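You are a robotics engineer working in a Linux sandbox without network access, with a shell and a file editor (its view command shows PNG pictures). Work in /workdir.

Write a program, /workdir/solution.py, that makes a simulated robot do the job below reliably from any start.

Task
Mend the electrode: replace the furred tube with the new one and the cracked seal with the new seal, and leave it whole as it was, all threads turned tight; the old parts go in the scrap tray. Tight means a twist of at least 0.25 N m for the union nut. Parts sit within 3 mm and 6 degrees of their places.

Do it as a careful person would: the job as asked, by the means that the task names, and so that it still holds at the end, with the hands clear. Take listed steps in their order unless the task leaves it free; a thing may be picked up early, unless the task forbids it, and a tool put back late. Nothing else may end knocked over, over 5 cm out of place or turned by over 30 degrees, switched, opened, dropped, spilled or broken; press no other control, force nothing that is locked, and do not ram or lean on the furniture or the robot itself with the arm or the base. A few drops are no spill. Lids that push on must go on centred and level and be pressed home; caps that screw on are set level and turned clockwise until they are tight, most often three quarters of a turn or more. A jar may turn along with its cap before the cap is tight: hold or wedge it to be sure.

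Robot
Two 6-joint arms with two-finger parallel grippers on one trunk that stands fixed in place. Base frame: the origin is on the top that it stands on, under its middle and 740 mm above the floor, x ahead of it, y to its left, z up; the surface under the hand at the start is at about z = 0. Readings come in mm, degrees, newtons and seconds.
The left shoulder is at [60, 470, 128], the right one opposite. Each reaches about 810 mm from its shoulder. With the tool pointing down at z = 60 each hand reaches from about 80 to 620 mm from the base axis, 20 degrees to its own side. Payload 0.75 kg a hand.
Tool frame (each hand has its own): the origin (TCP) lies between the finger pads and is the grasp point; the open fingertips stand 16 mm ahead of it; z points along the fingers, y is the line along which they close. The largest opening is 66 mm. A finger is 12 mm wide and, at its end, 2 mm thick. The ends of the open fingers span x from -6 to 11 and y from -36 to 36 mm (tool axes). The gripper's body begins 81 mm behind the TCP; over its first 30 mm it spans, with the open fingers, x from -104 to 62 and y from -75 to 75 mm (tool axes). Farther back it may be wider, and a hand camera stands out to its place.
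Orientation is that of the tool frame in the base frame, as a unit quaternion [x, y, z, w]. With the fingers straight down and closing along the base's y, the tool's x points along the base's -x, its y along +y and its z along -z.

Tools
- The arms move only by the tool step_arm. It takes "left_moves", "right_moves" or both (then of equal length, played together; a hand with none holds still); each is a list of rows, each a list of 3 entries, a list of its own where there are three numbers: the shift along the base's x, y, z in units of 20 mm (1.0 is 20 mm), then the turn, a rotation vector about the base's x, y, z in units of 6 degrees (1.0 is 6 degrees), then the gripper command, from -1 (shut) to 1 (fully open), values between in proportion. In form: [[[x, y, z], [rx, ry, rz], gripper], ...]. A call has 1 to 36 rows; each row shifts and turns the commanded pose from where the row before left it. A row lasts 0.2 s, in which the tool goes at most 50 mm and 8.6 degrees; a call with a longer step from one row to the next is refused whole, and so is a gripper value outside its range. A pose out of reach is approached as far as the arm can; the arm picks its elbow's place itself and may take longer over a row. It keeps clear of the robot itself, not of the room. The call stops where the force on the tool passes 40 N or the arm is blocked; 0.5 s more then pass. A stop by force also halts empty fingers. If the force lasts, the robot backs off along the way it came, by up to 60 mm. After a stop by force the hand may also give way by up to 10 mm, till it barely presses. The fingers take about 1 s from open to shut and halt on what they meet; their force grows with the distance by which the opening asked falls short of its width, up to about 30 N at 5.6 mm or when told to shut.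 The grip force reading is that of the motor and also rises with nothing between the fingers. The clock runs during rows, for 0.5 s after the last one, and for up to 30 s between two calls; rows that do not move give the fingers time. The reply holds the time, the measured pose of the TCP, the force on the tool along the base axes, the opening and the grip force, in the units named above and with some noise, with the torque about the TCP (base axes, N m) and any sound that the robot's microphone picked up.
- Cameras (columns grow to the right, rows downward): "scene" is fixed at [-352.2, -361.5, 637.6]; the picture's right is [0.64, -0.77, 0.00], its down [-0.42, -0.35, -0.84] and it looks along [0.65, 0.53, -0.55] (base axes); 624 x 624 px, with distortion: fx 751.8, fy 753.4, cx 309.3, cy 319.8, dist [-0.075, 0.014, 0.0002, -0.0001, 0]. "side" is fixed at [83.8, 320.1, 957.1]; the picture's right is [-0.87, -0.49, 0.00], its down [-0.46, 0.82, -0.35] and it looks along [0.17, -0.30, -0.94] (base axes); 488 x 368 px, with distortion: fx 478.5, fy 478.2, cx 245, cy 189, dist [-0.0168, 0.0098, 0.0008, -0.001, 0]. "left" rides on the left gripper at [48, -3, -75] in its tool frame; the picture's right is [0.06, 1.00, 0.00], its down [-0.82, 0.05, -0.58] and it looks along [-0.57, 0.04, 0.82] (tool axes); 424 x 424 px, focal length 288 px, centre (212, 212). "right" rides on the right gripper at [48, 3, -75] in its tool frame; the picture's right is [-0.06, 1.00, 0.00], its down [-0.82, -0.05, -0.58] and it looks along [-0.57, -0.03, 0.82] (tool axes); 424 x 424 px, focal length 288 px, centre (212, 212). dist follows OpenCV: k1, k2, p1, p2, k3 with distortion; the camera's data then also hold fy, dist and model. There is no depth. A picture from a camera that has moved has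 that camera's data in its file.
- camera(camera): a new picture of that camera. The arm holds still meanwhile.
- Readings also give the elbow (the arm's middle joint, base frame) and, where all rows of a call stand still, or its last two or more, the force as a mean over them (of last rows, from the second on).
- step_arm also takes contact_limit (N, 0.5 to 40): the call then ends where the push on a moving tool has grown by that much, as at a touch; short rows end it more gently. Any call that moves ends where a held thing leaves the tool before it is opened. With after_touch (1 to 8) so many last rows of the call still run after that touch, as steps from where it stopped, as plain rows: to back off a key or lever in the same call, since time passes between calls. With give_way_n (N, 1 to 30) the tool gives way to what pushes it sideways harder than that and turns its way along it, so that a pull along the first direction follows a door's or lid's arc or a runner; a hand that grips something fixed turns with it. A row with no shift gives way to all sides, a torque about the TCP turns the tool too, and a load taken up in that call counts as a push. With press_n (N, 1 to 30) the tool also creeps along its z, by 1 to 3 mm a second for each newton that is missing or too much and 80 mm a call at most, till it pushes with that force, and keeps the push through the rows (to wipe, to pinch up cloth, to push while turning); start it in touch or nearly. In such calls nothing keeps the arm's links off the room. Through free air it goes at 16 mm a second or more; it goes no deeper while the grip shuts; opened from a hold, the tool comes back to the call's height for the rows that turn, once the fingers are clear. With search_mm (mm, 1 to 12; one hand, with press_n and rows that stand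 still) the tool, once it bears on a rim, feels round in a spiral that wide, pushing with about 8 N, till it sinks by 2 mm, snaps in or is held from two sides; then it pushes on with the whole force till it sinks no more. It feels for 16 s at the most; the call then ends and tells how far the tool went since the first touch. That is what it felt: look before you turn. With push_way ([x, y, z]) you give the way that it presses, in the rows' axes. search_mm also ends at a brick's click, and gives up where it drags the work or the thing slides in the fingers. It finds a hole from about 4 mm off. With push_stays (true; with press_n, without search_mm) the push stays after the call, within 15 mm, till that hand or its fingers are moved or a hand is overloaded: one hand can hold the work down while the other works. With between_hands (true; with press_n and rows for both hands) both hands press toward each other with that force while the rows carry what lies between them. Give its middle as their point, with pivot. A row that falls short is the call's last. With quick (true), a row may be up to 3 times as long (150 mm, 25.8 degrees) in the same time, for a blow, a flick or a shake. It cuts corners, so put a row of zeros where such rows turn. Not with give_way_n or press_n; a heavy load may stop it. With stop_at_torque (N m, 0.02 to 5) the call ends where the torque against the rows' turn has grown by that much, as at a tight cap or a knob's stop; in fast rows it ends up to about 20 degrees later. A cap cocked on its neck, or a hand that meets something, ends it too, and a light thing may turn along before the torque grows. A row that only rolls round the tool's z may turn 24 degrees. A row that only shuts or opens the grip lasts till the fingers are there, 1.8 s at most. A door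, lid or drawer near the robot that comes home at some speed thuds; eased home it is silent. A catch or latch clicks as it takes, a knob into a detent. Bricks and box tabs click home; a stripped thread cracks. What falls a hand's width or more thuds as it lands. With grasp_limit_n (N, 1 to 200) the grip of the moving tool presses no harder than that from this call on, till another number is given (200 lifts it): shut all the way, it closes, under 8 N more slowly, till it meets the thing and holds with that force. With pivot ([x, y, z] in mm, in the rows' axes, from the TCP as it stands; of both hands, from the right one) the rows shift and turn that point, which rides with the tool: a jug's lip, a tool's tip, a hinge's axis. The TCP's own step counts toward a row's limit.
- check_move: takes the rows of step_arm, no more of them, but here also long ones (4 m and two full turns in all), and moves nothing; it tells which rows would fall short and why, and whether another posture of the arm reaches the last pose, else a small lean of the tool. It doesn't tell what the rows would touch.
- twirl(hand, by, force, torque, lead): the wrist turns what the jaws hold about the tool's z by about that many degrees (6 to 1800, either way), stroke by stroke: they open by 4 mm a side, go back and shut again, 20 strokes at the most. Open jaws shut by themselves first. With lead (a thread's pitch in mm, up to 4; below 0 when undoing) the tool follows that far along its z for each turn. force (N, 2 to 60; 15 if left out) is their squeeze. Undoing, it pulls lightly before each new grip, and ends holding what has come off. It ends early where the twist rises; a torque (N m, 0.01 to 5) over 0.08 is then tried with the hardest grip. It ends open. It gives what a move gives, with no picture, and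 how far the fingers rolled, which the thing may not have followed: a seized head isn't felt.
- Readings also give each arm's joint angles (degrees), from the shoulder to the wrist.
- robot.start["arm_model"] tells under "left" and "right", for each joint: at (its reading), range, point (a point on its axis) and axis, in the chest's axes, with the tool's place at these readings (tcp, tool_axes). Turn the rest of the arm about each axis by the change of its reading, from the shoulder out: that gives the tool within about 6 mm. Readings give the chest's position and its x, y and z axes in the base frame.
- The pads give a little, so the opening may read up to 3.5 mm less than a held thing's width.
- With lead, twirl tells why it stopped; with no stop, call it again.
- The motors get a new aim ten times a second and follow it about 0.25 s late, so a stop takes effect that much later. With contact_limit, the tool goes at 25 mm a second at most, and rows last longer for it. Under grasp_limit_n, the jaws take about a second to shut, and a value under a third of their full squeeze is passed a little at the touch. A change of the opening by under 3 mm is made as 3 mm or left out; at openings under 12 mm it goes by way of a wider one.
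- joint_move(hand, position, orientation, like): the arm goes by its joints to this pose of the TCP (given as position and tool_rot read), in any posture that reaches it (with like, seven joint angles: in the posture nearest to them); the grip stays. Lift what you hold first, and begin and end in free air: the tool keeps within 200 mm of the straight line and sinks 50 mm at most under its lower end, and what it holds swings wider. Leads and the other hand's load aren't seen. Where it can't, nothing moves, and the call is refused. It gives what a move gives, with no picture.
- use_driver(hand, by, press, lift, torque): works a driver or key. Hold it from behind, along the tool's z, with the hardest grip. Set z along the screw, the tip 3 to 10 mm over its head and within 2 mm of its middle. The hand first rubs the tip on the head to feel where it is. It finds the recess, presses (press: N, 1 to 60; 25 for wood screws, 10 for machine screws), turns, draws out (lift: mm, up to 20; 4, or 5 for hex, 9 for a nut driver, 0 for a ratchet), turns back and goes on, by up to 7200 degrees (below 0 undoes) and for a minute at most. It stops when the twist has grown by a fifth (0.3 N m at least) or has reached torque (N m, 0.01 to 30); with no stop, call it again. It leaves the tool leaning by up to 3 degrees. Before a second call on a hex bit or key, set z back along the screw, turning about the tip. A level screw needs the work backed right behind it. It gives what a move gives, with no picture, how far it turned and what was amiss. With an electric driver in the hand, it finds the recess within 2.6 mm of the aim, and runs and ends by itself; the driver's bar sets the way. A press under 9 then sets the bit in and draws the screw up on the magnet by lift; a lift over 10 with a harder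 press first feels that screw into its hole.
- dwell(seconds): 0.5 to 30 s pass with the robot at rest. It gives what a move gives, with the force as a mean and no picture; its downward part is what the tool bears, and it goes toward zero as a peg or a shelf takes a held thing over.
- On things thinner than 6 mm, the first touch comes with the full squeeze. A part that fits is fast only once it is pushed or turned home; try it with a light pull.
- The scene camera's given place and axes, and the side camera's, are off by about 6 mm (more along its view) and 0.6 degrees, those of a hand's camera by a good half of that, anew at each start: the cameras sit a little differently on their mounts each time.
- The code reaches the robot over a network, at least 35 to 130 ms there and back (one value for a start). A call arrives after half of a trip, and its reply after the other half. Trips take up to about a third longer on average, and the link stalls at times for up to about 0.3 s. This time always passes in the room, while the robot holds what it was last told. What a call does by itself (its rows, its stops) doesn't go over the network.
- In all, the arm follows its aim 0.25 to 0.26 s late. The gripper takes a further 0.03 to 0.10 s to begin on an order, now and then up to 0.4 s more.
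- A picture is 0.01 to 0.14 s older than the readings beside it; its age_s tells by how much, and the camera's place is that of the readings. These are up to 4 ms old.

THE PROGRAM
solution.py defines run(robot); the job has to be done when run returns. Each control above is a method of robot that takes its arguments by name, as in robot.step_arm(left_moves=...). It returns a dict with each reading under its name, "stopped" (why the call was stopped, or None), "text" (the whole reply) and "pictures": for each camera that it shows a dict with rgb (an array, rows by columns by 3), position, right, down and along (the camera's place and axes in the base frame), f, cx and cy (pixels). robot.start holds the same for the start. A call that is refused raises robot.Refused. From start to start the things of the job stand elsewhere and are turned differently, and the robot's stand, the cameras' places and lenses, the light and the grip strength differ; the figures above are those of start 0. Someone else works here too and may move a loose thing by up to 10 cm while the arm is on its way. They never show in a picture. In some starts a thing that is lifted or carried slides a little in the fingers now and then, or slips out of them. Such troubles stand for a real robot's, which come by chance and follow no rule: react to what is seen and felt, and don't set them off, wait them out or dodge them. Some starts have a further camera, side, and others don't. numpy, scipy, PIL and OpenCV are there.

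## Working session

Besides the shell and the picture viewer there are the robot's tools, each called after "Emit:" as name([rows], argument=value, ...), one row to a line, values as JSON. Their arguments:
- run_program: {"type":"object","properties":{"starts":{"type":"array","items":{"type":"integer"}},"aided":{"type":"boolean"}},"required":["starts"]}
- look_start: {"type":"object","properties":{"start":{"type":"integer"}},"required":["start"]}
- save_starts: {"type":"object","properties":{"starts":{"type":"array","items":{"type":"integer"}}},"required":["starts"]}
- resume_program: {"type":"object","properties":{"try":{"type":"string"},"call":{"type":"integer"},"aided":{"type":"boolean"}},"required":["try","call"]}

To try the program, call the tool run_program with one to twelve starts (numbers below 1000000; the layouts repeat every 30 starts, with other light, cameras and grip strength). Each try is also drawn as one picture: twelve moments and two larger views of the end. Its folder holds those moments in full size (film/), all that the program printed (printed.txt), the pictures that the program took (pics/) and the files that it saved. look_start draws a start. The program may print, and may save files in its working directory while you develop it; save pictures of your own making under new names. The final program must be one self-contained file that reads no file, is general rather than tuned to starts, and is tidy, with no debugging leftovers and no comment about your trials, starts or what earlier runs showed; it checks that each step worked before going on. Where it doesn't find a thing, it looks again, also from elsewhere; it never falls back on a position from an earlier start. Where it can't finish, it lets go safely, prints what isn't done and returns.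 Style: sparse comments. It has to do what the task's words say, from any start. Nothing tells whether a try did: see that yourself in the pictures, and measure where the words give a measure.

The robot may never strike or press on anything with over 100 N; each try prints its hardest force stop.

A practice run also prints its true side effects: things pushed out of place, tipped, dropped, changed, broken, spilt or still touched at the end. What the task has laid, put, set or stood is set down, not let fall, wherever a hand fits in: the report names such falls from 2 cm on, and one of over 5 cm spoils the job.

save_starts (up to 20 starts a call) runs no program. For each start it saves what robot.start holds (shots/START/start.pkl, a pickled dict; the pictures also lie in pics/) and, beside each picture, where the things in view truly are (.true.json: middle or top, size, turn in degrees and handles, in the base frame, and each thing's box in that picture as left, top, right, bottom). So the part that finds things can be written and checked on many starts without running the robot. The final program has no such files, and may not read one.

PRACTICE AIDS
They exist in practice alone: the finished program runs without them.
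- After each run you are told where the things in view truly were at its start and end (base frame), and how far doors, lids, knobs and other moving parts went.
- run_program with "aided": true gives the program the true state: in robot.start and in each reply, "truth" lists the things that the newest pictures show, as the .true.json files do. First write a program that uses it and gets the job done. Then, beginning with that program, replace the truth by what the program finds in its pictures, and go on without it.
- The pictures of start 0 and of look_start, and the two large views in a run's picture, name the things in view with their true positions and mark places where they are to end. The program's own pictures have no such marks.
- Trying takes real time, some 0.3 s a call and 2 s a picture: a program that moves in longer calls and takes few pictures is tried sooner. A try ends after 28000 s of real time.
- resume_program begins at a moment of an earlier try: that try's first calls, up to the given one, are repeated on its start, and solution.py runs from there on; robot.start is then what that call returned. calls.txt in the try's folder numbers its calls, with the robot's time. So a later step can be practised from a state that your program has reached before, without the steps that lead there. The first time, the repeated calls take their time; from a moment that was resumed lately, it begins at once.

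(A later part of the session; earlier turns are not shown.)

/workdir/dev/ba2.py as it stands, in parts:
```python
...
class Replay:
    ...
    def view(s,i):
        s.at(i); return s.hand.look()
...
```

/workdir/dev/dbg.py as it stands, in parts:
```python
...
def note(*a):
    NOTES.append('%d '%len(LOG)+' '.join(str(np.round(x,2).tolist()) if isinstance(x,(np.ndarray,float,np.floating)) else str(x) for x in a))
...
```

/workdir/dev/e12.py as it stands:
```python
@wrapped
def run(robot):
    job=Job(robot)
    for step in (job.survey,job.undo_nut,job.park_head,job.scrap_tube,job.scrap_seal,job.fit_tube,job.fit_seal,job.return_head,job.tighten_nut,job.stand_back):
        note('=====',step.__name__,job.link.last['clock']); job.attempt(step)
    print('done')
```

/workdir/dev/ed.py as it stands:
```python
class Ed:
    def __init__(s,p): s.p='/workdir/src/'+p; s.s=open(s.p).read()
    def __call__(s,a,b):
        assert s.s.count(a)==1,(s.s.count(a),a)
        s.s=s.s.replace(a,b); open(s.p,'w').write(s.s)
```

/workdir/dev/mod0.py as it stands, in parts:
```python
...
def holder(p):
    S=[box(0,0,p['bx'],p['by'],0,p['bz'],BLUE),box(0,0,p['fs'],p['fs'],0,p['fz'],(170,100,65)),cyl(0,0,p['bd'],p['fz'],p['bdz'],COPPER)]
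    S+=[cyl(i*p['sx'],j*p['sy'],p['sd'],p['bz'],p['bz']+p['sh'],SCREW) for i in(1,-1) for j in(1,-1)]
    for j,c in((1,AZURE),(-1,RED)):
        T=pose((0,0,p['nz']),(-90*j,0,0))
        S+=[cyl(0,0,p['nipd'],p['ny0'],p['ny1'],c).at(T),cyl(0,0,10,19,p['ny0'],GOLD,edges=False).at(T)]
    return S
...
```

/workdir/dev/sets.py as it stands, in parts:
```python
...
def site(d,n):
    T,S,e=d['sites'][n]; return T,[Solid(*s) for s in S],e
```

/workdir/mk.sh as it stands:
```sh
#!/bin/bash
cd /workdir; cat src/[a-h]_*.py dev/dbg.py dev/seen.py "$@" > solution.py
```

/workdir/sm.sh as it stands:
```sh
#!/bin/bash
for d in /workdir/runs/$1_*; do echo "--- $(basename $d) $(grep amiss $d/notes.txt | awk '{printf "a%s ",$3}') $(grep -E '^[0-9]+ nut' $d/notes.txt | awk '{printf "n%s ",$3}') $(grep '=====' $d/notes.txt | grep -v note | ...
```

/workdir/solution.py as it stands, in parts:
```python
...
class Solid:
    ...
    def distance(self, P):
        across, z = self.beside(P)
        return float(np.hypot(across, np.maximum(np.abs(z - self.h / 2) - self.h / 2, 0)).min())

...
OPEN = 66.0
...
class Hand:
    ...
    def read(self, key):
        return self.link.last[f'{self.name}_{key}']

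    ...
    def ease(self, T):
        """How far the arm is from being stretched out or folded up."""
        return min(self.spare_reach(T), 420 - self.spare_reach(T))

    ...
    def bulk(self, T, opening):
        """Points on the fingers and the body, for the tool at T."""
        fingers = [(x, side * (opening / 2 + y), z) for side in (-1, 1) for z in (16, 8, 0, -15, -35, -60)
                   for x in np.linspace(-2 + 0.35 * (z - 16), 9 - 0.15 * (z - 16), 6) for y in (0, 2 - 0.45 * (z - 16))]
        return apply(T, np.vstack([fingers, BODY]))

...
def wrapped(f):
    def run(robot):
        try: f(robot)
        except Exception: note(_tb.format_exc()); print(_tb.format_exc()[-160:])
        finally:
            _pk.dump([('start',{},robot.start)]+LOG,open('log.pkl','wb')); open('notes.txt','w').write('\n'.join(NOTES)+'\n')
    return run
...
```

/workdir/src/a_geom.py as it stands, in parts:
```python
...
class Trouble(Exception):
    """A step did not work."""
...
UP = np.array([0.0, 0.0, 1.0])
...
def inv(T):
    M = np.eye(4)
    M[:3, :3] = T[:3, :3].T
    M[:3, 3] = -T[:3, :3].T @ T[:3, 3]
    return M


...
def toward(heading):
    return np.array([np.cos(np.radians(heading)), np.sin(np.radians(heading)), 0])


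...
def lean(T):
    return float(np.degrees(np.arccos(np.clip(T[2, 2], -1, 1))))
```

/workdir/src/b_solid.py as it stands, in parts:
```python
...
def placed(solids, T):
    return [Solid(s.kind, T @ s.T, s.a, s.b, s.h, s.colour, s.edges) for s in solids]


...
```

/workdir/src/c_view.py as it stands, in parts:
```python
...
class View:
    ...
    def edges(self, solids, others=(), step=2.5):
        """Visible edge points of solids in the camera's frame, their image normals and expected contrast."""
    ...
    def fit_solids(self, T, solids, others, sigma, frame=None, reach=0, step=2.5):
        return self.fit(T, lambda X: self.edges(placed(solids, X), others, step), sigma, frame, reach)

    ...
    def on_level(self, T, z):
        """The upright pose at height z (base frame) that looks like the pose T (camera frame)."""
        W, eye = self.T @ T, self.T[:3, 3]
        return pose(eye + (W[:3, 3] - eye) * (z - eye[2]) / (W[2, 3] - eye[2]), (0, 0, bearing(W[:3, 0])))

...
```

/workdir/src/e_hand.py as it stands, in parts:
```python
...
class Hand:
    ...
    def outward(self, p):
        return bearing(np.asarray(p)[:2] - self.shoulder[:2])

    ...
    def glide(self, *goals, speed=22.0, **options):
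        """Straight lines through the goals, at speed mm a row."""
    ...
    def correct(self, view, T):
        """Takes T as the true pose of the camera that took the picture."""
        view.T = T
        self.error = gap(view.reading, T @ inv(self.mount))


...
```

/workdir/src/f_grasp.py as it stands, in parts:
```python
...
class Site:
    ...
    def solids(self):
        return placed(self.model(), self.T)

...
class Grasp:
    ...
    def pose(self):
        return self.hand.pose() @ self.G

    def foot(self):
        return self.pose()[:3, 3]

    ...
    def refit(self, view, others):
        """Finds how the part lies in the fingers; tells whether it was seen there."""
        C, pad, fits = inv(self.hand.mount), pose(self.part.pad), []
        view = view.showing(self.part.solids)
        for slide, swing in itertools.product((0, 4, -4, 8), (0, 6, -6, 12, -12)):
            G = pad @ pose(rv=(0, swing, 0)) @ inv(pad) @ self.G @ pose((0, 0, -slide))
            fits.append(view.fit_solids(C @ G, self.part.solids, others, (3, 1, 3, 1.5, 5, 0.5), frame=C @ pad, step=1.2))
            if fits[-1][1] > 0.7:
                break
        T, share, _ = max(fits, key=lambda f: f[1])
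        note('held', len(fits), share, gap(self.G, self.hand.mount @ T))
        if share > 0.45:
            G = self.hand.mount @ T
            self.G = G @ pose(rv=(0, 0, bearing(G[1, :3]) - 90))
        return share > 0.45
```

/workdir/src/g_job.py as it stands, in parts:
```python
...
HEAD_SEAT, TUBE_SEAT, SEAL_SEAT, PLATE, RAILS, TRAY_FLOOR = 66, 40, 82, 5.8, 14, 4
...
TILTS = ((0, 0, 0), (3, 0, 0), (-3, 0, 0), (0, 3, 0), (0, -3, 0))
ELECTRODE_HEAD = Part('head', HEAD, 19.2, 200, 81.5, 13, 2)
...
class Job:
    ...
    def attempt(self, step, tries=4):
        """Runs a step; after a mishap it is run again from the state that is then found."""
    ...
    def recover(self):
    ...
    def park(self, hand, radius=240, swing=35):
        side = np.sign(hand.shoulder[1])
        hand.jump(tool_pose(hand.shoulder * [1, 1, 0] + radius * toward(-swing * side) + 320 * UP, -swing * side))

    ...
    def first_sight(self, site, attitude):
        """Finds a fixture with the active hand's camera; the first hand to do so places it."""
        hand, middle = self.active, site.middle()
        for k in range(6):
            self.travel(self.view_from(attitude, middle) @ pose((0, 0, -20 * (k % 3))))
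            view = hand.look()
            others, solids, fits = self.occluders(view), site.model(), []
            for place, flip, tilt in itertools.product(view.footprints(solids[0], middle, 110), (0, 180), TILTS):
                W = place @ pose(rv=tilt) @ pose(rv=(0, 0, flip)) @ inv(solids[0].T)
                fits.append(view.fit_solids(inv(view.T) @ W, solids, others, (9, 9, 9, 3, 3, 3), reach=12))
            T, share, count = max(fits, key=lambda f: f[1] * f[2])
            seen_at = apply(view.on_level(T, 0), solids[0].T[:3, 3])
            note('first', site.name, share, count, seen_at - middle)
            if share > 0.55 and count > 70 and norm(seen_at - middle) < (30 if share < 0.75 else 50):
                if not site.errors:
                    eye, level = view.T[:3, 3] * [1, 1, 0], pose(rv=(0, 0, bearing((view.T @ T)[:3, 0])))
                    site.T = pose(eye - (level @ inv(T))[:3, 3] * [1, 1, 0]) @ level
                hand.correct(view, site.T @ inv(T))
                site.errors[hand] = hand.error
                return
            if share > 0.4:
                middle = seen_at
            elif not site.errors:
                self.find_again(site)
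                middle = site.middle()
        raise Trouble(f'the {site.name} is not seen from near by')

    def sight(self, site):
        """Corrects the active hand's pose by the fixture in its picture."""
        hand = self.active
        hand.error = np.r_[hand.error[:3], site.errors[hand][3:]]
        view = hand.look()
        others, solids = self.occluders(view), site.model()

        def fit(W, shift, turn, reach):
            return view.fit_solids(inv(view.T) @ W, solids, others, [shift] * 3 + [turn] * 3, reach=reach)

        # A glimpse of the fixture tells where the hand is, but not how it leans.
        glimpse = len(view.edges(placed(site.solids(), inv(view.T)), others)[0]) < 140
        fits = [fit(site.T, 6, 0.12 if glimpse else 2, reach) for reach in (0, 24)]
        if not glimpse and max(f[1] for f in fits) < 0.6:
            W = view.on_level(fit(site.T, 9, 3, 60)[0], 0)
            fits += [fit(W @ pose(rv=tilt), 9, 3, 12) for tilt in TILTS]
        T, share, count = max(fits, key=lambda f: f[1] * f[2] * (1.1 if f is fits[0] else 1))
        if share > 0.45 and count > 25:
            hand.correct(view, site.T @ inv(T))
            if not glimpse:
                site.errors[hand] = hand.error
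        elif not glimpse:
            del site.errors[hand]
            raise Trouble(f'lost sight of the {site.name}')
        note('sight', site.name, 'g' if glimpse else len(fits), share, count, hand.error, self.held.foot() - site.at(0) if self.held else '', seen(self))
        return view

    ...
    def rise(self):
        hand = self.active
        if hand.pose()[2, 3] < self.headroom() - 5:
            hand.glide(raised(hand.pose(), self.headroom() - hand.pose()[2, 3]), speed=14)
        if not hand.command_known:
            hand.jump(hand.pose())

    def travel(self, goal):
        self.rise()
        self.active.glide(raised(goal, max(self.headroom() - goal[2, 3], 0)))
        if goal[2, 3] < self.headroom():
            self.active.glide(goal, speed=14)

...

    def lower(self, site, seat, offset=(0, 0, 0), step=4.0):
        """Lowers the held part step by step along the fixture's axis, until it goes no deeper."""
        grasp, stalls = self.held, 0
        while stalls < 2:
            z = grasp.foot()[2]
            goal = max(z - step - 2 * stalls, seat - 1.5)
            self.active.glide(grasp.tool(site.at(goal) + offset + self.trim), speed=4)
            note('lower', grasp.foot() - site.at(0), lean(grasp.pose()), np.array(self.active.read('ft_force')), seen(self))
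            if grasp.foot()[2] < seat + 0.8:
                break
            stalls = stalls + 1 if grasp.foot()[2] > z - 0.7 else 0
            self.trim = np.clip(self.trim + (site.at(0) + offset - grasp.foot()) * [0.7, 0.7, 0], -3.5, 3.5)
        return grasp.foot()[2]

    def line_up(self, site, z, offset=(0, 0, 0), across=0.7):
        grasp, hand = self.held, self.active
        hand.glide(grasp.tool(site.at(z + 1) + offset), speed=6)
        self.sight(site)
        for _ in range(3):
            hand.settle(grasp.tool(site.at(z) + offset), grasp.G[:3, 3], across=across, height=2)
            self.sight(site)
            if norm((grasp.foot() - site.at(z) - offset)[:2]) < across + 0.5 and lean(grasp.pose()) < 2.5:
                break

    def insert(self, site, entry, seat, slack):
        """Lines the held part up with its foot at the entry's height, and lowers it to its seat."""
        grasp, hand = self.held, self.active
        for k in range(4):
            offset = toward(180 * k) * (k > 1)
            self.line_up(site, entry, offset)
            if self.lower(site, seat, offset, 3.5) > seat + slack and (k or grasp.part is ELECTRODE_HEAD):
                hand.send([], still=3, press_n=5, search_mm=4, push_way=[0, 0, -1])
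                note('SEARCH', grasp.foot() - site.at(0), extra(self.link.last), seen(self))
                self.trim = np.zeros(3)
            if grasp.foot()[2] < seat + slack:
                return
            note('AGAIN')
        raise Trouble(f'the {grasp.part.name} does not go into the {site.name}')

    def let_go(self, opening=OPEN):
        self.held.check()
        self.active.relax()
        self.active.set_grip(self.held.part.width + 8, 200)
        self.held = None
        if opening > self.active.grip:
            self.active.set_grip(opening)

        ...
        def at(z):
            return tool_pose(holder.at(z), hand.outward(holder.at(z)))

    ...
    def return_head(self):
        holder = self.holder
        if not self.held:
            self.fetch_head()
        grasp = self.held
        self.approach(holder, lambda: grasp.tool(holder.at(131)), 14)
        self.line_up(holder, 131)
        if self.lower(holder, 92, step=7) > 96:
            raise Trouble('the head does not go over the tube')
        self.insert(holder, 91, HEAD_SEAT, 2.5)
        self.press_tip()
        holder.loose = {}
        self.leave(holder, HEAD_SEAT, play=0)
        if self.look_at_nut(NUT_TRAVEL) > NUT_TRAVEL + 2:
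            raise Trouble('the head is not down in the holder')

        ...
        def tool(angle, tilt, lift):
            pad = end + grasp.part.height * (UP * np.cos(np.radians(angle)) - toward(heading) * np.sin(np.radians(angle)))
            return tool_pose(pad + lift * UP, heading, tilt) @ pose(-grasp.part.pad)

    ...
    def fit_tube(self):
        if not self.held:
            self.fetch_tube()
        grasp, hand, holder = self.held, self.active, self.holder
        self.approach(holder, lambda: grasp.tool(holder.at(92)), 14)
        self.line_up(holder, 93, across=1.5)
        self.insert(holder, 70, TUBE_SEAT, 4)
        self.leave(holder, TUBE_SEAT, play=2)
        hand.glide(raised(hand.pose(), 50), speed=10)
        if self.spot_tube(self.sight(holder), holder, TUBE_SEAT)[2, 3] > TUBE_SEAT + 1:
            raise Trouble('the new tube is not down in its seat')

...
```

```bash
cd /workdir && rm -rf src_old && cp -r src src_old && cd dev && cat > p1.py <<'E'
from ed import Ed
e=Ed('f_grasp.py')
e("itertools.product((0, 4, -4, 8), (0, 6, -6, 12, -12))","itertools.product((0, 3, -3, 7), (0, 5, -5, 11, -11))")
e("if fits[-1][1] > 0.7:","if fits[-1][1] > 0.85:")
e("max(fits, key=lambda f: f[1])\n        note('held'","max(fits, key=lambda f: f[1] * (1.07 if f is fits[0] else 1))\n        note('held'")
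e=Ed('g_job.py')
e("""                W = place @ pose(rv=tilt) @ pose(rv=(0, 0, flip)) @ inv(solids[0].T)
                fits.append(view.fit_solids(inv(view.T) @ W, solids, others, (9, 9, 9, 3, 3, 3), reach=12))
            T, share, count = max(fits, key=lambda f: f[1] * f[2])
""","""                W = place @ pose(rv=tilt) @ pose(rv=(0, 0, flip)) @ inv(solids[0].T)
                if not site.errors or W[:3, 0] @ site.T[:3, 0] > 0.85:
                    fits.append(view.fit_solids(inv(view.T) @ W, solids, others, (9, 9, 9, 3, 3, 3), reach=12))
            fits = [f for f in fits if lean(view.T @ f[0]) < 14] or [(inv(view.T) @ site.T, 0, 0)]
            T, share, count = max(fits, key=lambda f: f[1] * f[2])
""")
e("""        hand.error = np.r_[hand.error[:3], site.errors[hand][3:]]
""","""        hand.error = site.errors[hand]
""")
e("""            return view.fit_solids(inv(view.T) @ W, solids, others, [shift] * 3 + [turn] * 3, reach=reach)

        # A glimpse of the fixture tells where the hand is, but not how it leans.
        glimpse = len(view.edges(placed(site.solids(), inv(view.T)), others)[0]) < 140
        fits = [fit(site.T, 6, 0.12 if glimpse else 2, reach) for reach in (0, 24)]
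        if not glimpse and max(f[1] for f in fits) < 0.6:
            W = view.on_level(fit(site.T, 9, 3, 60)[0], 0)
            fits += [fit(W @ pose(rv=tilt), 9, 3, 12) for tilt in TILTS]
        T, share, count = max(fits, key=lambda f: f[1] * f[2] * (1.1 if f is fits[0] else 1))
        if share > 0.45 and count > 25:
            hand.correct(view, site.T @ inv(T))
            if not glimpse:
                site.errors[hand] = hand.error
""","""            return view.fit_solids(inv(view.T) @ W, solids, others, np.r_[np.ones(3) * shift, [turn] * 3], reach=reach)

        # A mere glimpse of the fixture tells a little of where the hand is, and nothing of how it leans.
        glimpse = len(view.edges(placed(site.solids(), inv(view.T)), others)[0]) < 140
        fits = [fit(site.T, (3, 1, 1), 0.12, 0)] if glimpse else [fit(site.T, 6, 2, reach) for reach in (0, 24)]
        if not glimpse and max(f[1] for f in fits) < 0.6:
            W = view.on_level(fit(site.T, 9, 3, 60)[0], 0)
            fits += [fit(W @ pose(rv=tilt), 9, 3, 12) for tilt in TILTS]
        T, share, count = max(fits, key=lambda f: f[1] * f[2] * (1.1 if f is fits[0] else 1))
        if share > 0.45 and count > 35:
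            hand.correct(view, site.T @ inv(T))
            if count > 70:
                site.errors[hand] = hand.error
""")
e("""        hand.glide(grasp.tool(site.at(z + 1) + offset), speed=6)
""","""        hand.glide(grasp.tool(site.at(z + (4 if grasp.part is ELECTRODE_HEAD else 1)) + offset), speed=6)
""")
e("""    def insert(self, site, entry, seat, slack):
        \"\"\"Lines the held part up with its foot at the entry's height, and lowers it to its seat.\"\"\"
        grasp, hand = self.held, self.active
        for k in range(4):
            offset = toward(180 * k) * (k > 1)
            self.line_up(site, entry, offset)
            if self.lower(site, seat, offset, 3.5) > seat + slack and (k or grasp.part is ELECTRODE_HEAD):
""","""    def insert(self, site, entry, seat, slack, feel_from=0):
        \"\"\"Lines the held part up with its foot at the entry's height, and lowers it to its seat.

        Where it bears on a rim, it feels round for the hole, from the given try on.
        \"\"\"
        grasp, hand = self.held, self.active
        for k in range(4):
            offset = toward(hand.outward(site.at(0)) + 180 * k) * 1.5 * (k > 1)
            self.line_up(site, entry, offset)
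            if self.lower(site, seat, offset) > seat + slack and k >= feel_from:
""")
e("def lower(self, site, seat, offset=(0, 0, 0), step=4.0):","def lower(self, site, seat, offset=(0, 0, 0)):")
e("goal = max(z - step - 2 * stalls, seat - 1.5)","goal = max(z - (6 if z - seat > 20 and start - z > 10 else 3.5) - 2 * stalls, seat - 1.5)")
e("grasp, stalls = self.held, 0\n","grasp, stalls, start = self.held, 0, self.held.foot()[2]\n")
e("""        self.line_up(holder, 131)
        if self.lower(holder, 92, step=7) > 96:
            raise Trouble('the head does not go over the tube')
""","""        self.insert(holder, 130, 94, 6, feel_from=3)
""")
e("self.insert(holder, 70, TUBE_SEAT, 4)","self.insert(holder, 70, TUBE_SEAT, 4, feel_from=1)")
E
python p1.py && cd .. && ./mk.sh dev/e12.py && grep -n "def lower" -A16 src/g_job.py
```

```text
277:    def lower(self, site, seat, offset=(0, 0, 0)):
278-        """Lowers the held part step by step along the fixture's axis, until it goes no deeper."""
279-        grasp, stalls, start = self.held, 0, self.held.foot()[2]
280-        while stalls < 2:
281-            z = grasp.foot()[2]
282-            goal = max(z - (6 if z - seat > 20 and start - z > 10 else 3.5) - 2 * stalls, seat - 1.5)
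283-            self.active.glide(grasp.tool(site.at(goal) + offset + self.trim), speed=4)
284-            note('lower', grasp.foot() - site.at(0), lean(grasp.pose()), np.array(self.active.read('ft_force')), seen(self))
285-            if grasp.foot()[2] < seat + 0.8:
286-                break
287-            stalls = stalls + 1 if grasp.foot()[2] > z - 0.7 else 0
288-            self.trim = np.clip(self.trim + (site.at(0) + offset - grasp.foot()) * [0.7, 0.7, 0], -3.5, 3.5)
289-        return grasp.foot()[2]
290-
291-    def line_up(self, site, z, offset=(0, 0, 0), across=0.7):
292-        grasp, hand = self.held, self.active
293-        hand.glide(grasp.tool(site.at(z + (4 if grasp.part is ELECTRODE_HEAD else 1)) + offset), speed=6)
```

```bash
cd /workdir/dev && cat > p2.py <<'E'
from ed import Ed
e=Ed('g_job.py')
e("goal = max(z - (6 if z - seat > 20 and start - z > 10 else 3.5) - 2 * stalls, seat - 1.5)","goal = max(z - 4 - 2 * stalls, seat - 1.5)")
e("grasp, stalls, start = self.held, 0, self.held.foot()[2]\n","grasp, stalls = self.held, 0\n")
e("""        for tries_left in reversed(range(tries)):
""","""        note('=====', step.__name__, self.link.last['clock'])
        for tries_left in reversed(range(tries)):
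""")
e("""    def stand_back(self):
        self.rise()
        self.park(self.active)
""","""    # -------- the end

    def stand_back(self):
        self.rise()
        self.park(self.active)

    def set_down(self):
        \"\"\"Sets what is held on a free part of the table.\"\"\"
        grasp, hand = self.held, self.active
        solids = [solid for site in (self.holder, self.stand, self.rest, self.tray) for solid in site.solids()]

        def merit(place):
            T = grasp.tool(place)
            points = np.vstack([hand.bulk(T, OPEN), place])
            return 2 * min(min(solid.distance(points) for solid in solids), 40) + min(hand.ease(T), 40)

        place = max((self.holder.at(0) + r * toward(a) for r in (110, 150) for a in range(0, 360, 20)), key=merit)
        self.travel(grasp.tool(place + 25 * UP))
        hand.glide(grasp.tool(place), speed=4)
        self.let_go()

    def give_up(self):
        with contextlib.suppress(Trouble):
            self.recover()
        with contextlib.suppress(Trouble):
            if self.held:
                self.set_down()
            if self.active:
                self.stand_back()
""")
e=Ed('a_geom.py')
e("import copy\n","import contextlib\nimport copy\n")
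open('/workdir/src/h_run.py','w').write('''

def run(robot):
    job = Job(robot)
    steps = [(job.survey, 'finding the things'),
             (job.undo_nut, 'undoing the union nut'),
             (job.park_head, 'standing the head in its rest'),
             (job.scrap_tube, 'laying the furred tube in the tray'),
             (job.scrap_seal, 'laying the cracked seal in the tray'),
             (job.fit_tube, 'fitting the new tube'),
             (job.fit_seal, 'fitting the new seal'),
             (job.return_head, 'putting the head back'),
             (job.tighten_nut, 'tightening the union nut'),
             (job.stand_back, 'taking the hands clear')]
    for done, (step, _) in enumerate(steps):
        try:
            job.attempt(step)
        except Trouble as trouble:
            job.give_up()
            print(f'Stopped: {trouble}. Not done:', ', '.join(name for _, name in steps[done:]) + '.')
            return
    print('The electrode is mended.')
''')
open('/workdir/dev/e13.py','w').write('run=wrapped(run)\n')
E
python p2.py && cd .. && ./mk.sh dev/e13.py && python -c "import ast;ast.parse(open('solution.py').read())" && cat > final.sh <<'E'
#!/bin/bash
cd /workdir; cat src/[a-h]_*.py | grep -v '^ *note(' > solution.py; python -m pyflakes solution.py 2>/dev/null; python -c "import ast;ast.parse(open('solution.py').read())"; grep -n -E 'note\(|seen\(|extra\(' solution.py; wc -l solution.py
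E
chmod +x final.sh
```

```text
(no output)
```

Emit:
run_program(starts=[83,89,100,101,102,103,104,105,106,107,108,109], aided=true)

```text
start 83: the program ran to its end; ended at 412 s after 311 calls; force stops 0; side effects: none; picture: runs/028_start83/film.png
truly, at the start (base frame, mm): new tube middle [140.0, -112.0, 49.0], turned -90.0 degrees; new seal middle [140.0, -162.0, 17.0], turned -90.0 degrees; electrode shank middle [160.0, 50.0, 113.0], turned -90.0 degrees; spatter guard middle [160.0, 50.0, 122.0], turned -90.0 degrees; union nut middle [160.0, 50.0, 91.0], turned -90.0 degrees; electrode tip middle [160.0, 50.0, 162.0], turned -90.0 degrees; scrap tray top [270.0, -150.0, 4.0], turned -90.0 degrees; leaflet middle [391.0, 204.0, 133.0], turned -100.0 degrees; scrap tray middle [270.0, -150.0, 13.0], turned -90.0 degrees; electrode holder middle [160.0, 50.0, 43.0], turned -90.0 degrees
truly, at the end (base frame, mm): new tube middle [160.0, 50.0, 83.0], turned -88.0 degrees; new seal middle [160.0, 50.0, 85.0], turned -101.0 degrees; electrode shank middle [160.0, 50.0, 113.0], turned -89.0 degrees; spatter guard middle [160.0, 50.0, 121.0], turned -134.0 degrees; union nut middle [160.0, 50.0, 90.0], turned -133.0 degrees; electrode tip middle [160.0, 50.0, 162.0], turned -89.0 degrees; furred tube middle [264.0, -156.0, 8.0], turned -20.0 degrees; cracked seal middle [291.0, -128.0, 12.0], turned -113.0 degrees; scrap tray top [274.0, -143.0, 4.0], turned -90.0 degrees; leaflet middle [391.0, 204.0, 133.0], turned -100.0 degrees; scrap tray middle [274.0, -143.0, 13.0], turned -90.0 degrees; electrode holder middle [160.0, 50.0, 43.0], turned -91.0 degrees
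The electrode is mended.

start 89: the program ran to its end; ended at 397 s after 284 calls; force stops 0; side effects: none; picture: runs/028_start89/film.png
truly, at the start (base frame, mm): new tube middle [190.0, -112.0, 49.0], turned -90.0 degrees; new seal middle [187.0, -161.0, 17.0], turned -87.0 degrees; electrode shank middle [210.0, 50.0, 113.0], turned -90.0 degrees; spatter guard middle [210.0, 50.0, 122.0], turned -90.0 degrees; union nut middle [210.0, 50.0, 91.0], turned -90.0 degrees; electrode tip middle [210.0, 50.0, 162.0], turned -90.0 degrees; scrap tray top [320.0, -150.0, 4.0], turned -90.0 degrees; electrode holder middle [210.0, 50.0, 43.0], turned -90.0 degrees; leaflet middle [481.0, 159.0, 133.0], turned -93.0 degrees; scrap tray middle [320.0, -150.0, 13.0], turned -90.0 degrees
truly, at the end (base frame, mm): new tube middle [210.0, 50.0, 83.0], turned -89.0 degrees; new seal middle [211.0, 50.0, 85.0], turned -67.0 degrees; electrode shank middle [210.0, 50.0, 113.0], turned -89.0 degrees; spatter guard middle [210.0, 50.0, 121.0], turned -132.0 degrees; union nut middle [210.0, 50.0, 90.0], turned -131.0 degrees; electrode tip middle [210.0, 50.0, 162.0], turned -89.0 degrees; furred tube middle [312.0, -156.0, 8.0], turned -23.0 degrees; cracked seal middle [336.0, -128.0, 12.0], turned -113.0 degrees; scrap tray top [326.0, -144.0, 4.0], turned -90.0 degrees; leaflet middle [481.0, 159.0, 133.0], turned -93.0 degrees; scrap tray middle [326.0, -144.0, 13.0], turned -90.0 degrees; electrode holder middle [210.0, 50.0, 43.0], turned -90.0 degrees
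The electrode is mended.

start 100: the program ran to its end; ended at 464 s after 340 calls; force stops 0; side effects: none; picture: runs/028_start100/film.png
truly, at the start (base frame, mm): new tube middle [140.0, -12.0, 49.0], turned -90.0 degrees; new seal middle [140.0, -62.0, 17.0], turned -90.0 degrees; electrode shank middle [160.0, 150.0, 113.0], turned -90.0 degrees; spatter guard middle [160.0, 150.0, 122.0], turned -90.0 degrees; union nut middle [160.0, 150.0, 91.0], turned -90.0 degrees; electrode tip middle [160.0, 150.0, 162.0], turned -90.0 degrees; scrap tray top [270.0, -50.0, 4.0], turned -90.0 degrees; leaflet middle [375.0, 268.0, 133.0], turned -94.0 degrees; electrode holder middle [160.0, 150.0, 43.0], turned -90.0 degrees
truly, at the end (base frame, mm): new tube middle [161.0, 150.0, 83.0], turned -84.0 degrees; new seal middle [160.0, 150.0, 85.0], turned -84.0 degrees; electrode shank middle [161.0, 150.0, 113.0], turned -90.0 degrees; spatter guard middle [161.0, 150.0, 121.0], turned -135.0 degrees; union nut middle [160.0, 150.0, 90.0], turned -140.0 degrees; electrode tip middle [161.0, 150.0, 162.0], turned -90.0 degrees; furred tube middle [294.0, -56.0, 8.0], turned 23.0 degrees; cracked seal middle [266.0, -35.0, 11.0], turned -83.0 degrees; scrap tray top [271.0, -56.0, 4.0], turned -90.0 degrees; leaflet middle [375.0, 268.0, 133.0], turned -94.0 degrees; electrode holder middle [160.0, 150.0, 43.0], turned -90.0 degrees; scrap tray middle [271.0, -56.0, 13.0], turned -90.0 degrees
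The electrode is mended.

start 101: the program ran to its end; ended at 415 s after 314 calls; force stops 0; side effects: none; picture: runs/028_start101/film.png
truly, at the start (base frame, mm): new tube middle [140.0, -162.0, 49.0], turned -90.0 degrees; new seal middle [140.0, -212.0, 17.0], turned -90.0 degrees; electrode shank middle [160.0, 0.0, 113.0], turned -90.0 degrees; spatter guard middle [160.0, 0.0, 122.0], turned -90.0 degrees; union nut middle [160.0, 0.0, 91.0], turned -90.0 degrees; electrode tip middle [160.0, 0.0, 162.0], turned -90.0 degrees; scrap tray top [270.0, -200.0, 4.0], turned -90.0 degrees; scrap tray middle [270.0, -200.0, 13.0], turned -90.0 degrees; leaflet middle [418.0, 144.0, 133.0], turned -102.0 degrees; electrode holder middle [160.0, 0.0, 43.0], turned -90.0 degrees
truly, at the end (base frame, mm): new tube middle [160.0, 0.0, 83.0], turned -89.0 degrees; new seal middle [159.0, 0.0, 85.0], turned -85.0 degrees; electrode shank middle [160.0, 0.0, 113.0], turned -91.0 degrees; spatter guard middle [160.0, 0.0, 121.0], turned -134.0 degrees; union nut middle [160.0, 0.0, 90.0], turned -134.0 degrees; electrode tip middle [160.0, 0.0, 162.0], turned -91.0 degrees; furred tube middle [252.0, -195.0, 9.0], turned -22.0 degrees; cracked seal middle [278.0, -172.0, 12.0], turned -115.0 degrees; scrap tray top [273.0, -198.0, 4.0], turned -90.0 degrees; leaflet middle [418.0, 144.0, 133.0], turned -102.0 degrees; scrap tray middle [273.0, -198.0, 13.0], turned -90.0 degrees; electrode holder middle [160.0, 0.0, 43.0], turned -90.0 degrees
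The electrode is mended.

start 102: the program ran to its end; ended at 430 s after 318 calls; force stops 0; side effects: none; picture: runs/028_start102/film.png
truly, at the start (base frame, mm): new tube middle [190.0, -112.0, 49.0], turned -90.0 degrees; new seal middle [190.0, -162.0, 17.0], turned -90.0 degrees; electrode shank middle [210.0, 50.0, 113.0], turned -90.0 degrees; spatter guard middle [210.0, 50.0, 122.0], turned -90.0 degrees; union nut middle [210.0, 50.0, 91.0], turned -90.0 degrees; electrode tip middle [210.0, 50.0, 162.0], turned -90.0 degrees; scrap tray top [320.0, -150.0, 4.0], turned -90.0 degrees; electrode holder middle [210.0, 50.0, 43.0], turned -90.0 degrees; scrap tray middle [320.0, -150.0, 13.0], turned -90.0 degrees; leaflet middle [554.0, 122.0, 133.0], turned -100.0 degrees
truly, at the end (base frame, mm): new tube middle [210.0, 50.0, 83.0], turned -86.0 degrees; new seal middle [210.0, 50.0, 85.0], turned -67.0 degrees; electrode shank middle [210.0, 50.0, 113.0], turned -89.0 degrees; spatter guard middle [210.0, 51.0, 121.0], turned -137.0 degrees; union nut middle [210.0, 50.0, 90.0], turned -134.0 degrees; electrode tip middle [210.0, 50.0, 162.0], turned -89.0 degrees; furred tube middle [313.0, -161.0, 8.0], turned -27.0 degrees; cracked seal middle [336.0, -133.0, 12.0], turned -115.0 degrees; scrap tray top [324.0, -144.0, 4.0], turned -90.0 degrees; scrap tray middle [324.0, -144.0, 13.0], turned -90.0 degrees; electrode holder middle [210.0, 50.0, 43.0], turned -89.0 degrees; leaflet middle [554.0, 122.0, 133.0], turned -100.0 degrees
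The electrode is mended.

start 103: the program ran to its end; ended at 414 s after 302 calls; force stops 0; side effects: none; picture: runs/028_start103/film.png
truly, at the start (base frame, mm): new tube middle [190.0, -112.0, 49.0], turned -90.0 degrees; new seal middle [190.0, -162.0, 17.0], turned -90.0 degrees; electrode shank middle [210.0, 50.0, 113.0], turned -90.0 degrees; spatter guard middle [210.0, 50.0, 122.0], turned -90.0 degrees; union nut middle [210.0, 50.0, 91.0], turned -90.0 degrees; electrode tip middle [210.0, 50.0, 162.0], turned -90.0 degrees; scrap tray top [320.0, -150.0, 4.0], turned -90.0 degrees; electrode holder middle [210.0, 50.0, 43.0], turned -90.0 degrees; leaflet middle [441.0, 176.0, 133.0], turned -84.0 degrees; scrap tray middle [320.0, -150.0, 13.0], turned -90.0 degrees
truly, at the end (base frame, mm): new tube middle [210.0, 50.0, 83.0], turned -90.0 degrees; new seal middle [211.0, 50.0, 85.0], turned -73.0 degrees; electrode shank middle [210.0, 50.0, 113.0], turned -90.0 degrees; spatter guard middle [210.0, 49.0, 121.0], turned -137.0 degrees; union nut middle [210.0, 50.0, 90.0], turned -137.0 degrees; electrode tip middle [210.0, 50.0, 162.0], turned -90.0 degrees; furred tube middle [305.0, -142.0, 9.0], turned -17.0 degrees; cracked seal middle [338.0, -158.0, 7.0], turned -116.0 degrees; scrap tray top [325.0, -144.0, 4.0], turned -90.0 degrees; leaflet middle [441.0, 176.0, 133.0], turned -84.0 degrees; scrap tray middle [325.0, -144.0, 13.0], turned -90.0 degrees; electrode holder middle [210.0, 50.0, 43.0], turned -91.0 degrees
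The electrode is mended.

start 104: the program ran to its end; ended at 447 s after 328 calls; force stops 0; side effects: none; picture: runs/028_start104/film.png
truly, at the start (base frame, mm): new tube middle [240.0, -162.0, 49.0], turned -90.0 degrees; new seal middle [242.0, -209.0, 17.0], turned -93.0 degrees; electrode shank middle [260.0, 0.0, 113.0], turned -90.0 degrees; spatter guard middle [260.0, 0.0, 122.0], turned -90.0 degrees; union nut middle [260.0, 0.0, 91.0], turned -90.0 degrees; electrode tip middle [260.0, 0.0, 162.0], turned -90.0 degrees; scrap tray top [370.0, -200.0, 4.0], turned -90.0 degrees; scrap tray middle [370.0, -200.0, 13.0], turned -90.0 degrees; electrode holder middle [260.0, 0.0, 43.0], turned -90.0 degrees; leaflet middle [593.0, -52.0, 133.0], turned -105.0 degrees
truly, at the end (base frame, mm): new tube middle [260.0, 0.0, 83.0], turned -84.0 degrees; new seal middle [260.0, 0.0, 85.0], turned -82.0 degrees; electrode shank middle [260.0, 0.0, 113.0], turned -100.0 degrees; spatter guard middle [260.0, 0.0, 121.0], turned -141.0 degrees; union nut middle [260.0, 0.0, 90.0], turned -142.0 degrees; electrode tip middle [260.0, 0.0, 162.0], turned -100.0 degrees; furred tube middle [390.0, -198.0, 8.0], turned 161.0 degrees; cracked seal middle [371.0, -215.0, 12.0], turned -116.0 degrees; scrap tray top [373.0, -197.0, 4.0], turned -90.0 degrees; scrap tray middle [373.0, -197.0, 13.0], turned -90.0 degrees; electrode holder middle [260.0, 0.0, 43.0], turned -91.0 degrees
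The electrode is mended.

start 105: the program ran to its end; ended at 398 s after 292 calls; force stops 0; side effects: none; picture: runs/028_start105/film.png
truly, at the start (base frame, mm): new tube middle [240.0, -62.0, 49.0], turned -90.0 degrees; new seal middle [240.0, -112.0, 17.0], turned -90.0 degrees; electrode shank middle [260.0, 100.0, 113.0], turned -90.0 degrees; spatter guard middle [260.0, 100.0, 122.0], turned -90.0 degrees; union nut middle [260.0, 100.0, 91.0], turned -90.0 degrees; electrode tip middle [260.0, 100.0, 162.0], turned -90.0 degrees; scrap tray top [370.0, -100.0, 4.0], turned -90.0 degrees; electrode holder middle [260.0, 100.0, 43.0], turned -90.0 degrees; leaflet middle [504.0, 216.0, 133.0], turned -96.0 degrees; scrap tray middle [370.0, -100.0, 13.0], turned -90.0 degrees
truly, at the end (base frame, mm): new tube middle [260.0, 100.0, 83.0], turned -83.0 degrees; new seal middle [260.0, 100.0, 85.0], turned -64.0 degrees; electrode shank middle [260.0, 100.0, 113.0], turned -91.0 degrees; spatter guard middle [260.0, 100.0, 121.0], turned -132.0 degrees; union nut middle [260.0, 100.0, 90.0], turned -131.0 degrees; electrode tip middle [260.0, 100.0, 162.0], turned -91.0 degrees; furred tube middle [367.0, -93.0, 9.0], turned -156.0 degrees; cracked seal middle [393.0, -79.0, 7.0], turned -88.0 degrees; scrap tray top [373.0, -104.0, 4.0], turned -90.0 degrees; leaflet middle [504.0, 216.0, 133.0], turned -96.0 degrees; electrode holder middle [260.0, 100.0, 43.0], turned -91.0 degrees; scrap tray middle [373.0, -104.0, 13.0], turned -90.0 degrees
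The electrode is mended.

start 106: the program ran to its end; ended at 412 s after 295 calls; force stops 0; side effects: none; picture: runs/028_start106/film.png
truly, at the start (base frame, mm): new tube middle [240.0, -112.0, 49.0], turned -90.0 degrees; new seal middle [240.0, -162.0, 17.0], turned -90.0 degrees; electrode shank middle [260.0, 50.0, 113.0], turned -90.0 degrees; spatter guard middle [260.0, 50.0, 122.0], turned -90.0 degrees; union nut middle [260.0, 50.0, 91.0], turned -90.0 degrees; electrode tip middle [260.0, 50.0, 162.0], turned -90.0 degrees; scrap tray top [370.0, -150.0, 4.0], turned -90.0 degrees; electrode holder middle [260.0, 50.0, 43.0], turned -90.0 degrees; scrap tray middle [370.0, -150.0, 13.0], turned -90.0 degrees; leaflet middle [531.0, 202.0, 133.0], turned -77.0 degrees
truly, at the end (base frame, mm): new tube middle [260.0, 50.0, 83.0], turned -86.0 degrees; new seal middle [260.0, 50.0, 85.0], turned -78.0 degrees; electrode shank middle [260.0, 49.0, 113.0], turned -89.0 degrees; spatter guard middle [260.0, 50.0, 121.0], turned -131.0 degrees; union nut middle [260.0, 50.0, 90.0], turned -130.0 degrees; electrode tip middle [260.0, 49.0, 162.0], turned -89.0 degrees; furred tube middle [359.0, -149.0, 9.0], turned -22.0 degrees; cracked seal middle [384.0, -170.0, 7.0], turned -117.0 degrees; scrap tray top [372.0, -147.0, 4.0], turned -90.0 degrees; leaflet middle [531.0, 202.0, 133.0], turned -77.0 degrees; scrap tray middle [372.0, -147.0, 13.0], turned -90.0 degrees; electrode holder middle [260.0, 50.0, 43.0], turned -90.0 degrees
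The electrode is mended.

start 107: the program ran to its end; ended at 401 s after 306 calls; force stops 0; side effects: none; picture: runs/028_start107/film.png
truly, at the start (base frame, mm): new tube middle [290.0, -12.0, 49.0], turned -90.0 degrees; new seal middle [290.0, -62.0, 17.0], turned -90.0 degrees; electrode shank middle [310.0, 150.0, 113.0], turned -90.0 degrees; spatter guard middle [310.0, 150.0, 122.0], turned -90.0 degrees; union nut middle [310.0, 150.0, 91.0], turned -90.0 degrees; electrode tip middle [310.0, 150.0, 162.0], turned -90.0 degrees; scrap tray top [420.0, -50.0, 4.0], turned -90.0 degrees; electrode holder middle [310.0, 150.0, 43.0], turned -90.0 degrees; scrap tray middle [420.0, -50.0, 13.0], turned -90.0 degrees; leaflet middle [645.0, 103.0, 133.0], turned -84.0 degrees
truly, at the end (base frame, mm): new tube middle [309.0, 150.0, 83.0], turned -75.0 degrees; new seal middle [310.0, 150.0, 85.0], turned -76.0 degrees; electrode shank middle [310.0, 150.0, 113.0], turned -90.0 degrees; spatter guard middle [310.0, 150.0, 121.0], turned -136.0 degrees; union nut middle [310.0, 150.0, 90.0], turned -134.0 degrees; electrode tip middle [310.0, 150.0, 162.0], turned -90.0 degrees; furred tube middle [407.0, -48.0, 9.0], turned -159.0 degrees; cracked seal middle [436.0, -29.0, 7.0], turned -90.0 degrees; scrap tray top [421.0, -53.0, 4.0], turned -90.0 degrees; electrode holder middle [310.0, 150.0, 43.0], turned -91.0 degrees
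The electrode is mended.

start 108: the program ran to its end; ended at 439 s after 308 calls; force stops 0; side effects: none; picture: runs/028_start108/film.png
truly, at the start (base frame, mm): new tube middle [240.0, -162.0, 49.0], turned -90.0 degrees; new seal middle [240.0, -212.0, 17.0], turned -90.0 degrees; electrode shank middle [260.0, 0.0, 113.0], turned -90.0 degrees; spatter guard middle [260.0, 0.0, 122.0], turned -90.0 degrees; union nut middle [260.0, 0.0, 91.0], turned -90.0 degrees; electrode tip middle [260.0, 0.0, 162.0], turned -90.0 degrees; scrap tray top [370.0, -200.0, 4.0], turned -90.0 degrees; scrap tray middle [370.0, -200.0, 13.0], turned -90.0 degrees; electrode holder middle [260.0, 0.0, 43.0], turned -90.0 degrees; leaflet middle [606.0, 8.0, 133.0], turned -79.0 degrees
truly, at the end (base frame, mm): new tube middle [260.0, 0.0, 83.0], turned -77.0 degrees; new seal middle [260.0, 0.0, 85.0], turned -82.0 degrees; electrode shank middle [260.0, 0.0, 113.0], turned -90.0 degrees; spatter guard middle [260.0, 0.0, 121.0], turned -132.0 degrees; union nut middle [260.0, 0.0, 90.0], turned -130.0 degrees; electrode tip middle [260.0, 0.0, 162.0], turned -90.0 degrees; furred tube middle [356.0, -196.0, 8.0], turned 157.0 degrees; cracked seal middle [380.0, -211.0, 7.0], turned -117.0 degrees; scrap tray top [374.0, -197.0, 4.0], turned -90.0 degrees; scrap tray middle [374.0, -197.0, 13.0], turned -90.0 degrees; electrode holder middle [260.0, 0.0, 43.0], turned -90.0 degrees
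The electrode is mended.

start 109: the program ran to its end; ended at 433 s after 299 calls; force stops 0; side effects: none; picture: runs/028_start109/film.png
truly, at the start (base frame, mm): new tube middle [190.0, -62.0, 49.0], turned -90.0 degrees; new seal middle [198.0, -111.0, 17.0], turned -91.0 degrees; electrode shank middle [210.0, 100.0, 113.0], turned -90.0 degrees; spatter guard middle [210.0, 100.0, 122.0], turned -90.0 degrees; union nut middle [210.0, 100.0, 91.0], turned -90.0 degrees; electrode tip middle [210.0, 100.0, 162.0], turned -90.0 degrees; scrap tray top [320.0, -100.0, 4.0], turned -90.0 degrees; leaflet middle [447.0, 255.0, 133.0], turned -86.0 degrees; electrode holder middle [210.0, 100.0, 43.0], turned -90.0 degrees; scrap tray middle [320.0, -100.0, 13.0], turned -90.0 degrees
truly, at the end (base frame, mm): new tube middle [210.0, 100.0, 83.0], turned -87.0 degrees; new seal middle [210.0, 100.0, 85.0], turned -83.0 degrees; electrode shank middle [210.0, 100.0, 113.0], turned -89.0 degrees; spatter guard middle [210.0, 101.0, 121.0], turned -133.0 degrees; union nut middle [210.0, 100.0, 90.0], turned -133.0 degrees; electrode tip middle [210.0, 100.0, 162.0], turned -89.0 degrees; furred tube middle [302.0, -90.0, 8.0], turned -19.0 degrees; cracked seal middle [337.0, -74.0, 7.0], turned -81.0 degrees; scrap tray top [320.0, -92.0, 4.0], turned -90.0 degrees; leaflet middle [447.0, 255.0, 133.0], turned -86.0 degrees; electrode holder middle [210.0, 100.0, 43.0], turned -90.0 degrees; scrap tray middle [320.0, -92.0, 13.0], turned -90.0 degrees
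The electrode is mended.
```

```bash
cd /workdir && ./sm.sh 028
```

```text
--- 028_start100 a0.52  n7.02 n7.04 n6.86 n-0.25  stand_back
311 RETRY the union nut is not in the fingers tube[158, 150, 83] t1 seal[159, 150, 86] t1 shank[159, 150, 114] t1 guard[159, 151, 
--- 028_start101 a0.64  n6.91 n7.08 n7.04 n-0.02  stand_back
--- 028_start102 a0.82  n6.93 n7.13 n6.67 n-0.08  stand_back
287 STOP step_arm stopped in row 1 (left hand): the held thing left the tool; the commanded pose is now the measured one
287 RETRY stopped in row 1 (left hand): the held thing left the tool; the commanded pose is now the measured one tube[213, 47, 84]
--- 028_start103 a0.39  n6.92 n6.92 n6.81 n-0.1  stand_back
--- 028_start104 a0.22  n6.91 n6.98 n6.8 n-0.25  stand_back
--- 028_start105 a0.5  n6.9 n7.24 n6.82 n-0.18  stand_back
--- 028_start106 a0.64  n6.79 n6.9 n7.2 n-0.12  stand_back
--- 028_start107 a0.36  n6.92 n6.94 n7.01 n0.04  stand_back
--- 028_start108 a0.31  n6.94 n7.14 n6.88 n-0.19  stand_back
--- 028_start109 a0.76  n6.95 n7.15 n7.05 n-0.23  stand_back
252 SEARCH [2.13, -2.87, 65.85] ['the left tool went since the first touch: [2.3, -3.5, -19.3]', 'stopped in row 3 (left hand): it
--- 028_start83 a0.59  n6.88 n6.75 n6.72 n-0.13  stand_back
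--- 028_start89 a0.52  n6.94 n6.98 n6.94 n-0.1  stand_back
```

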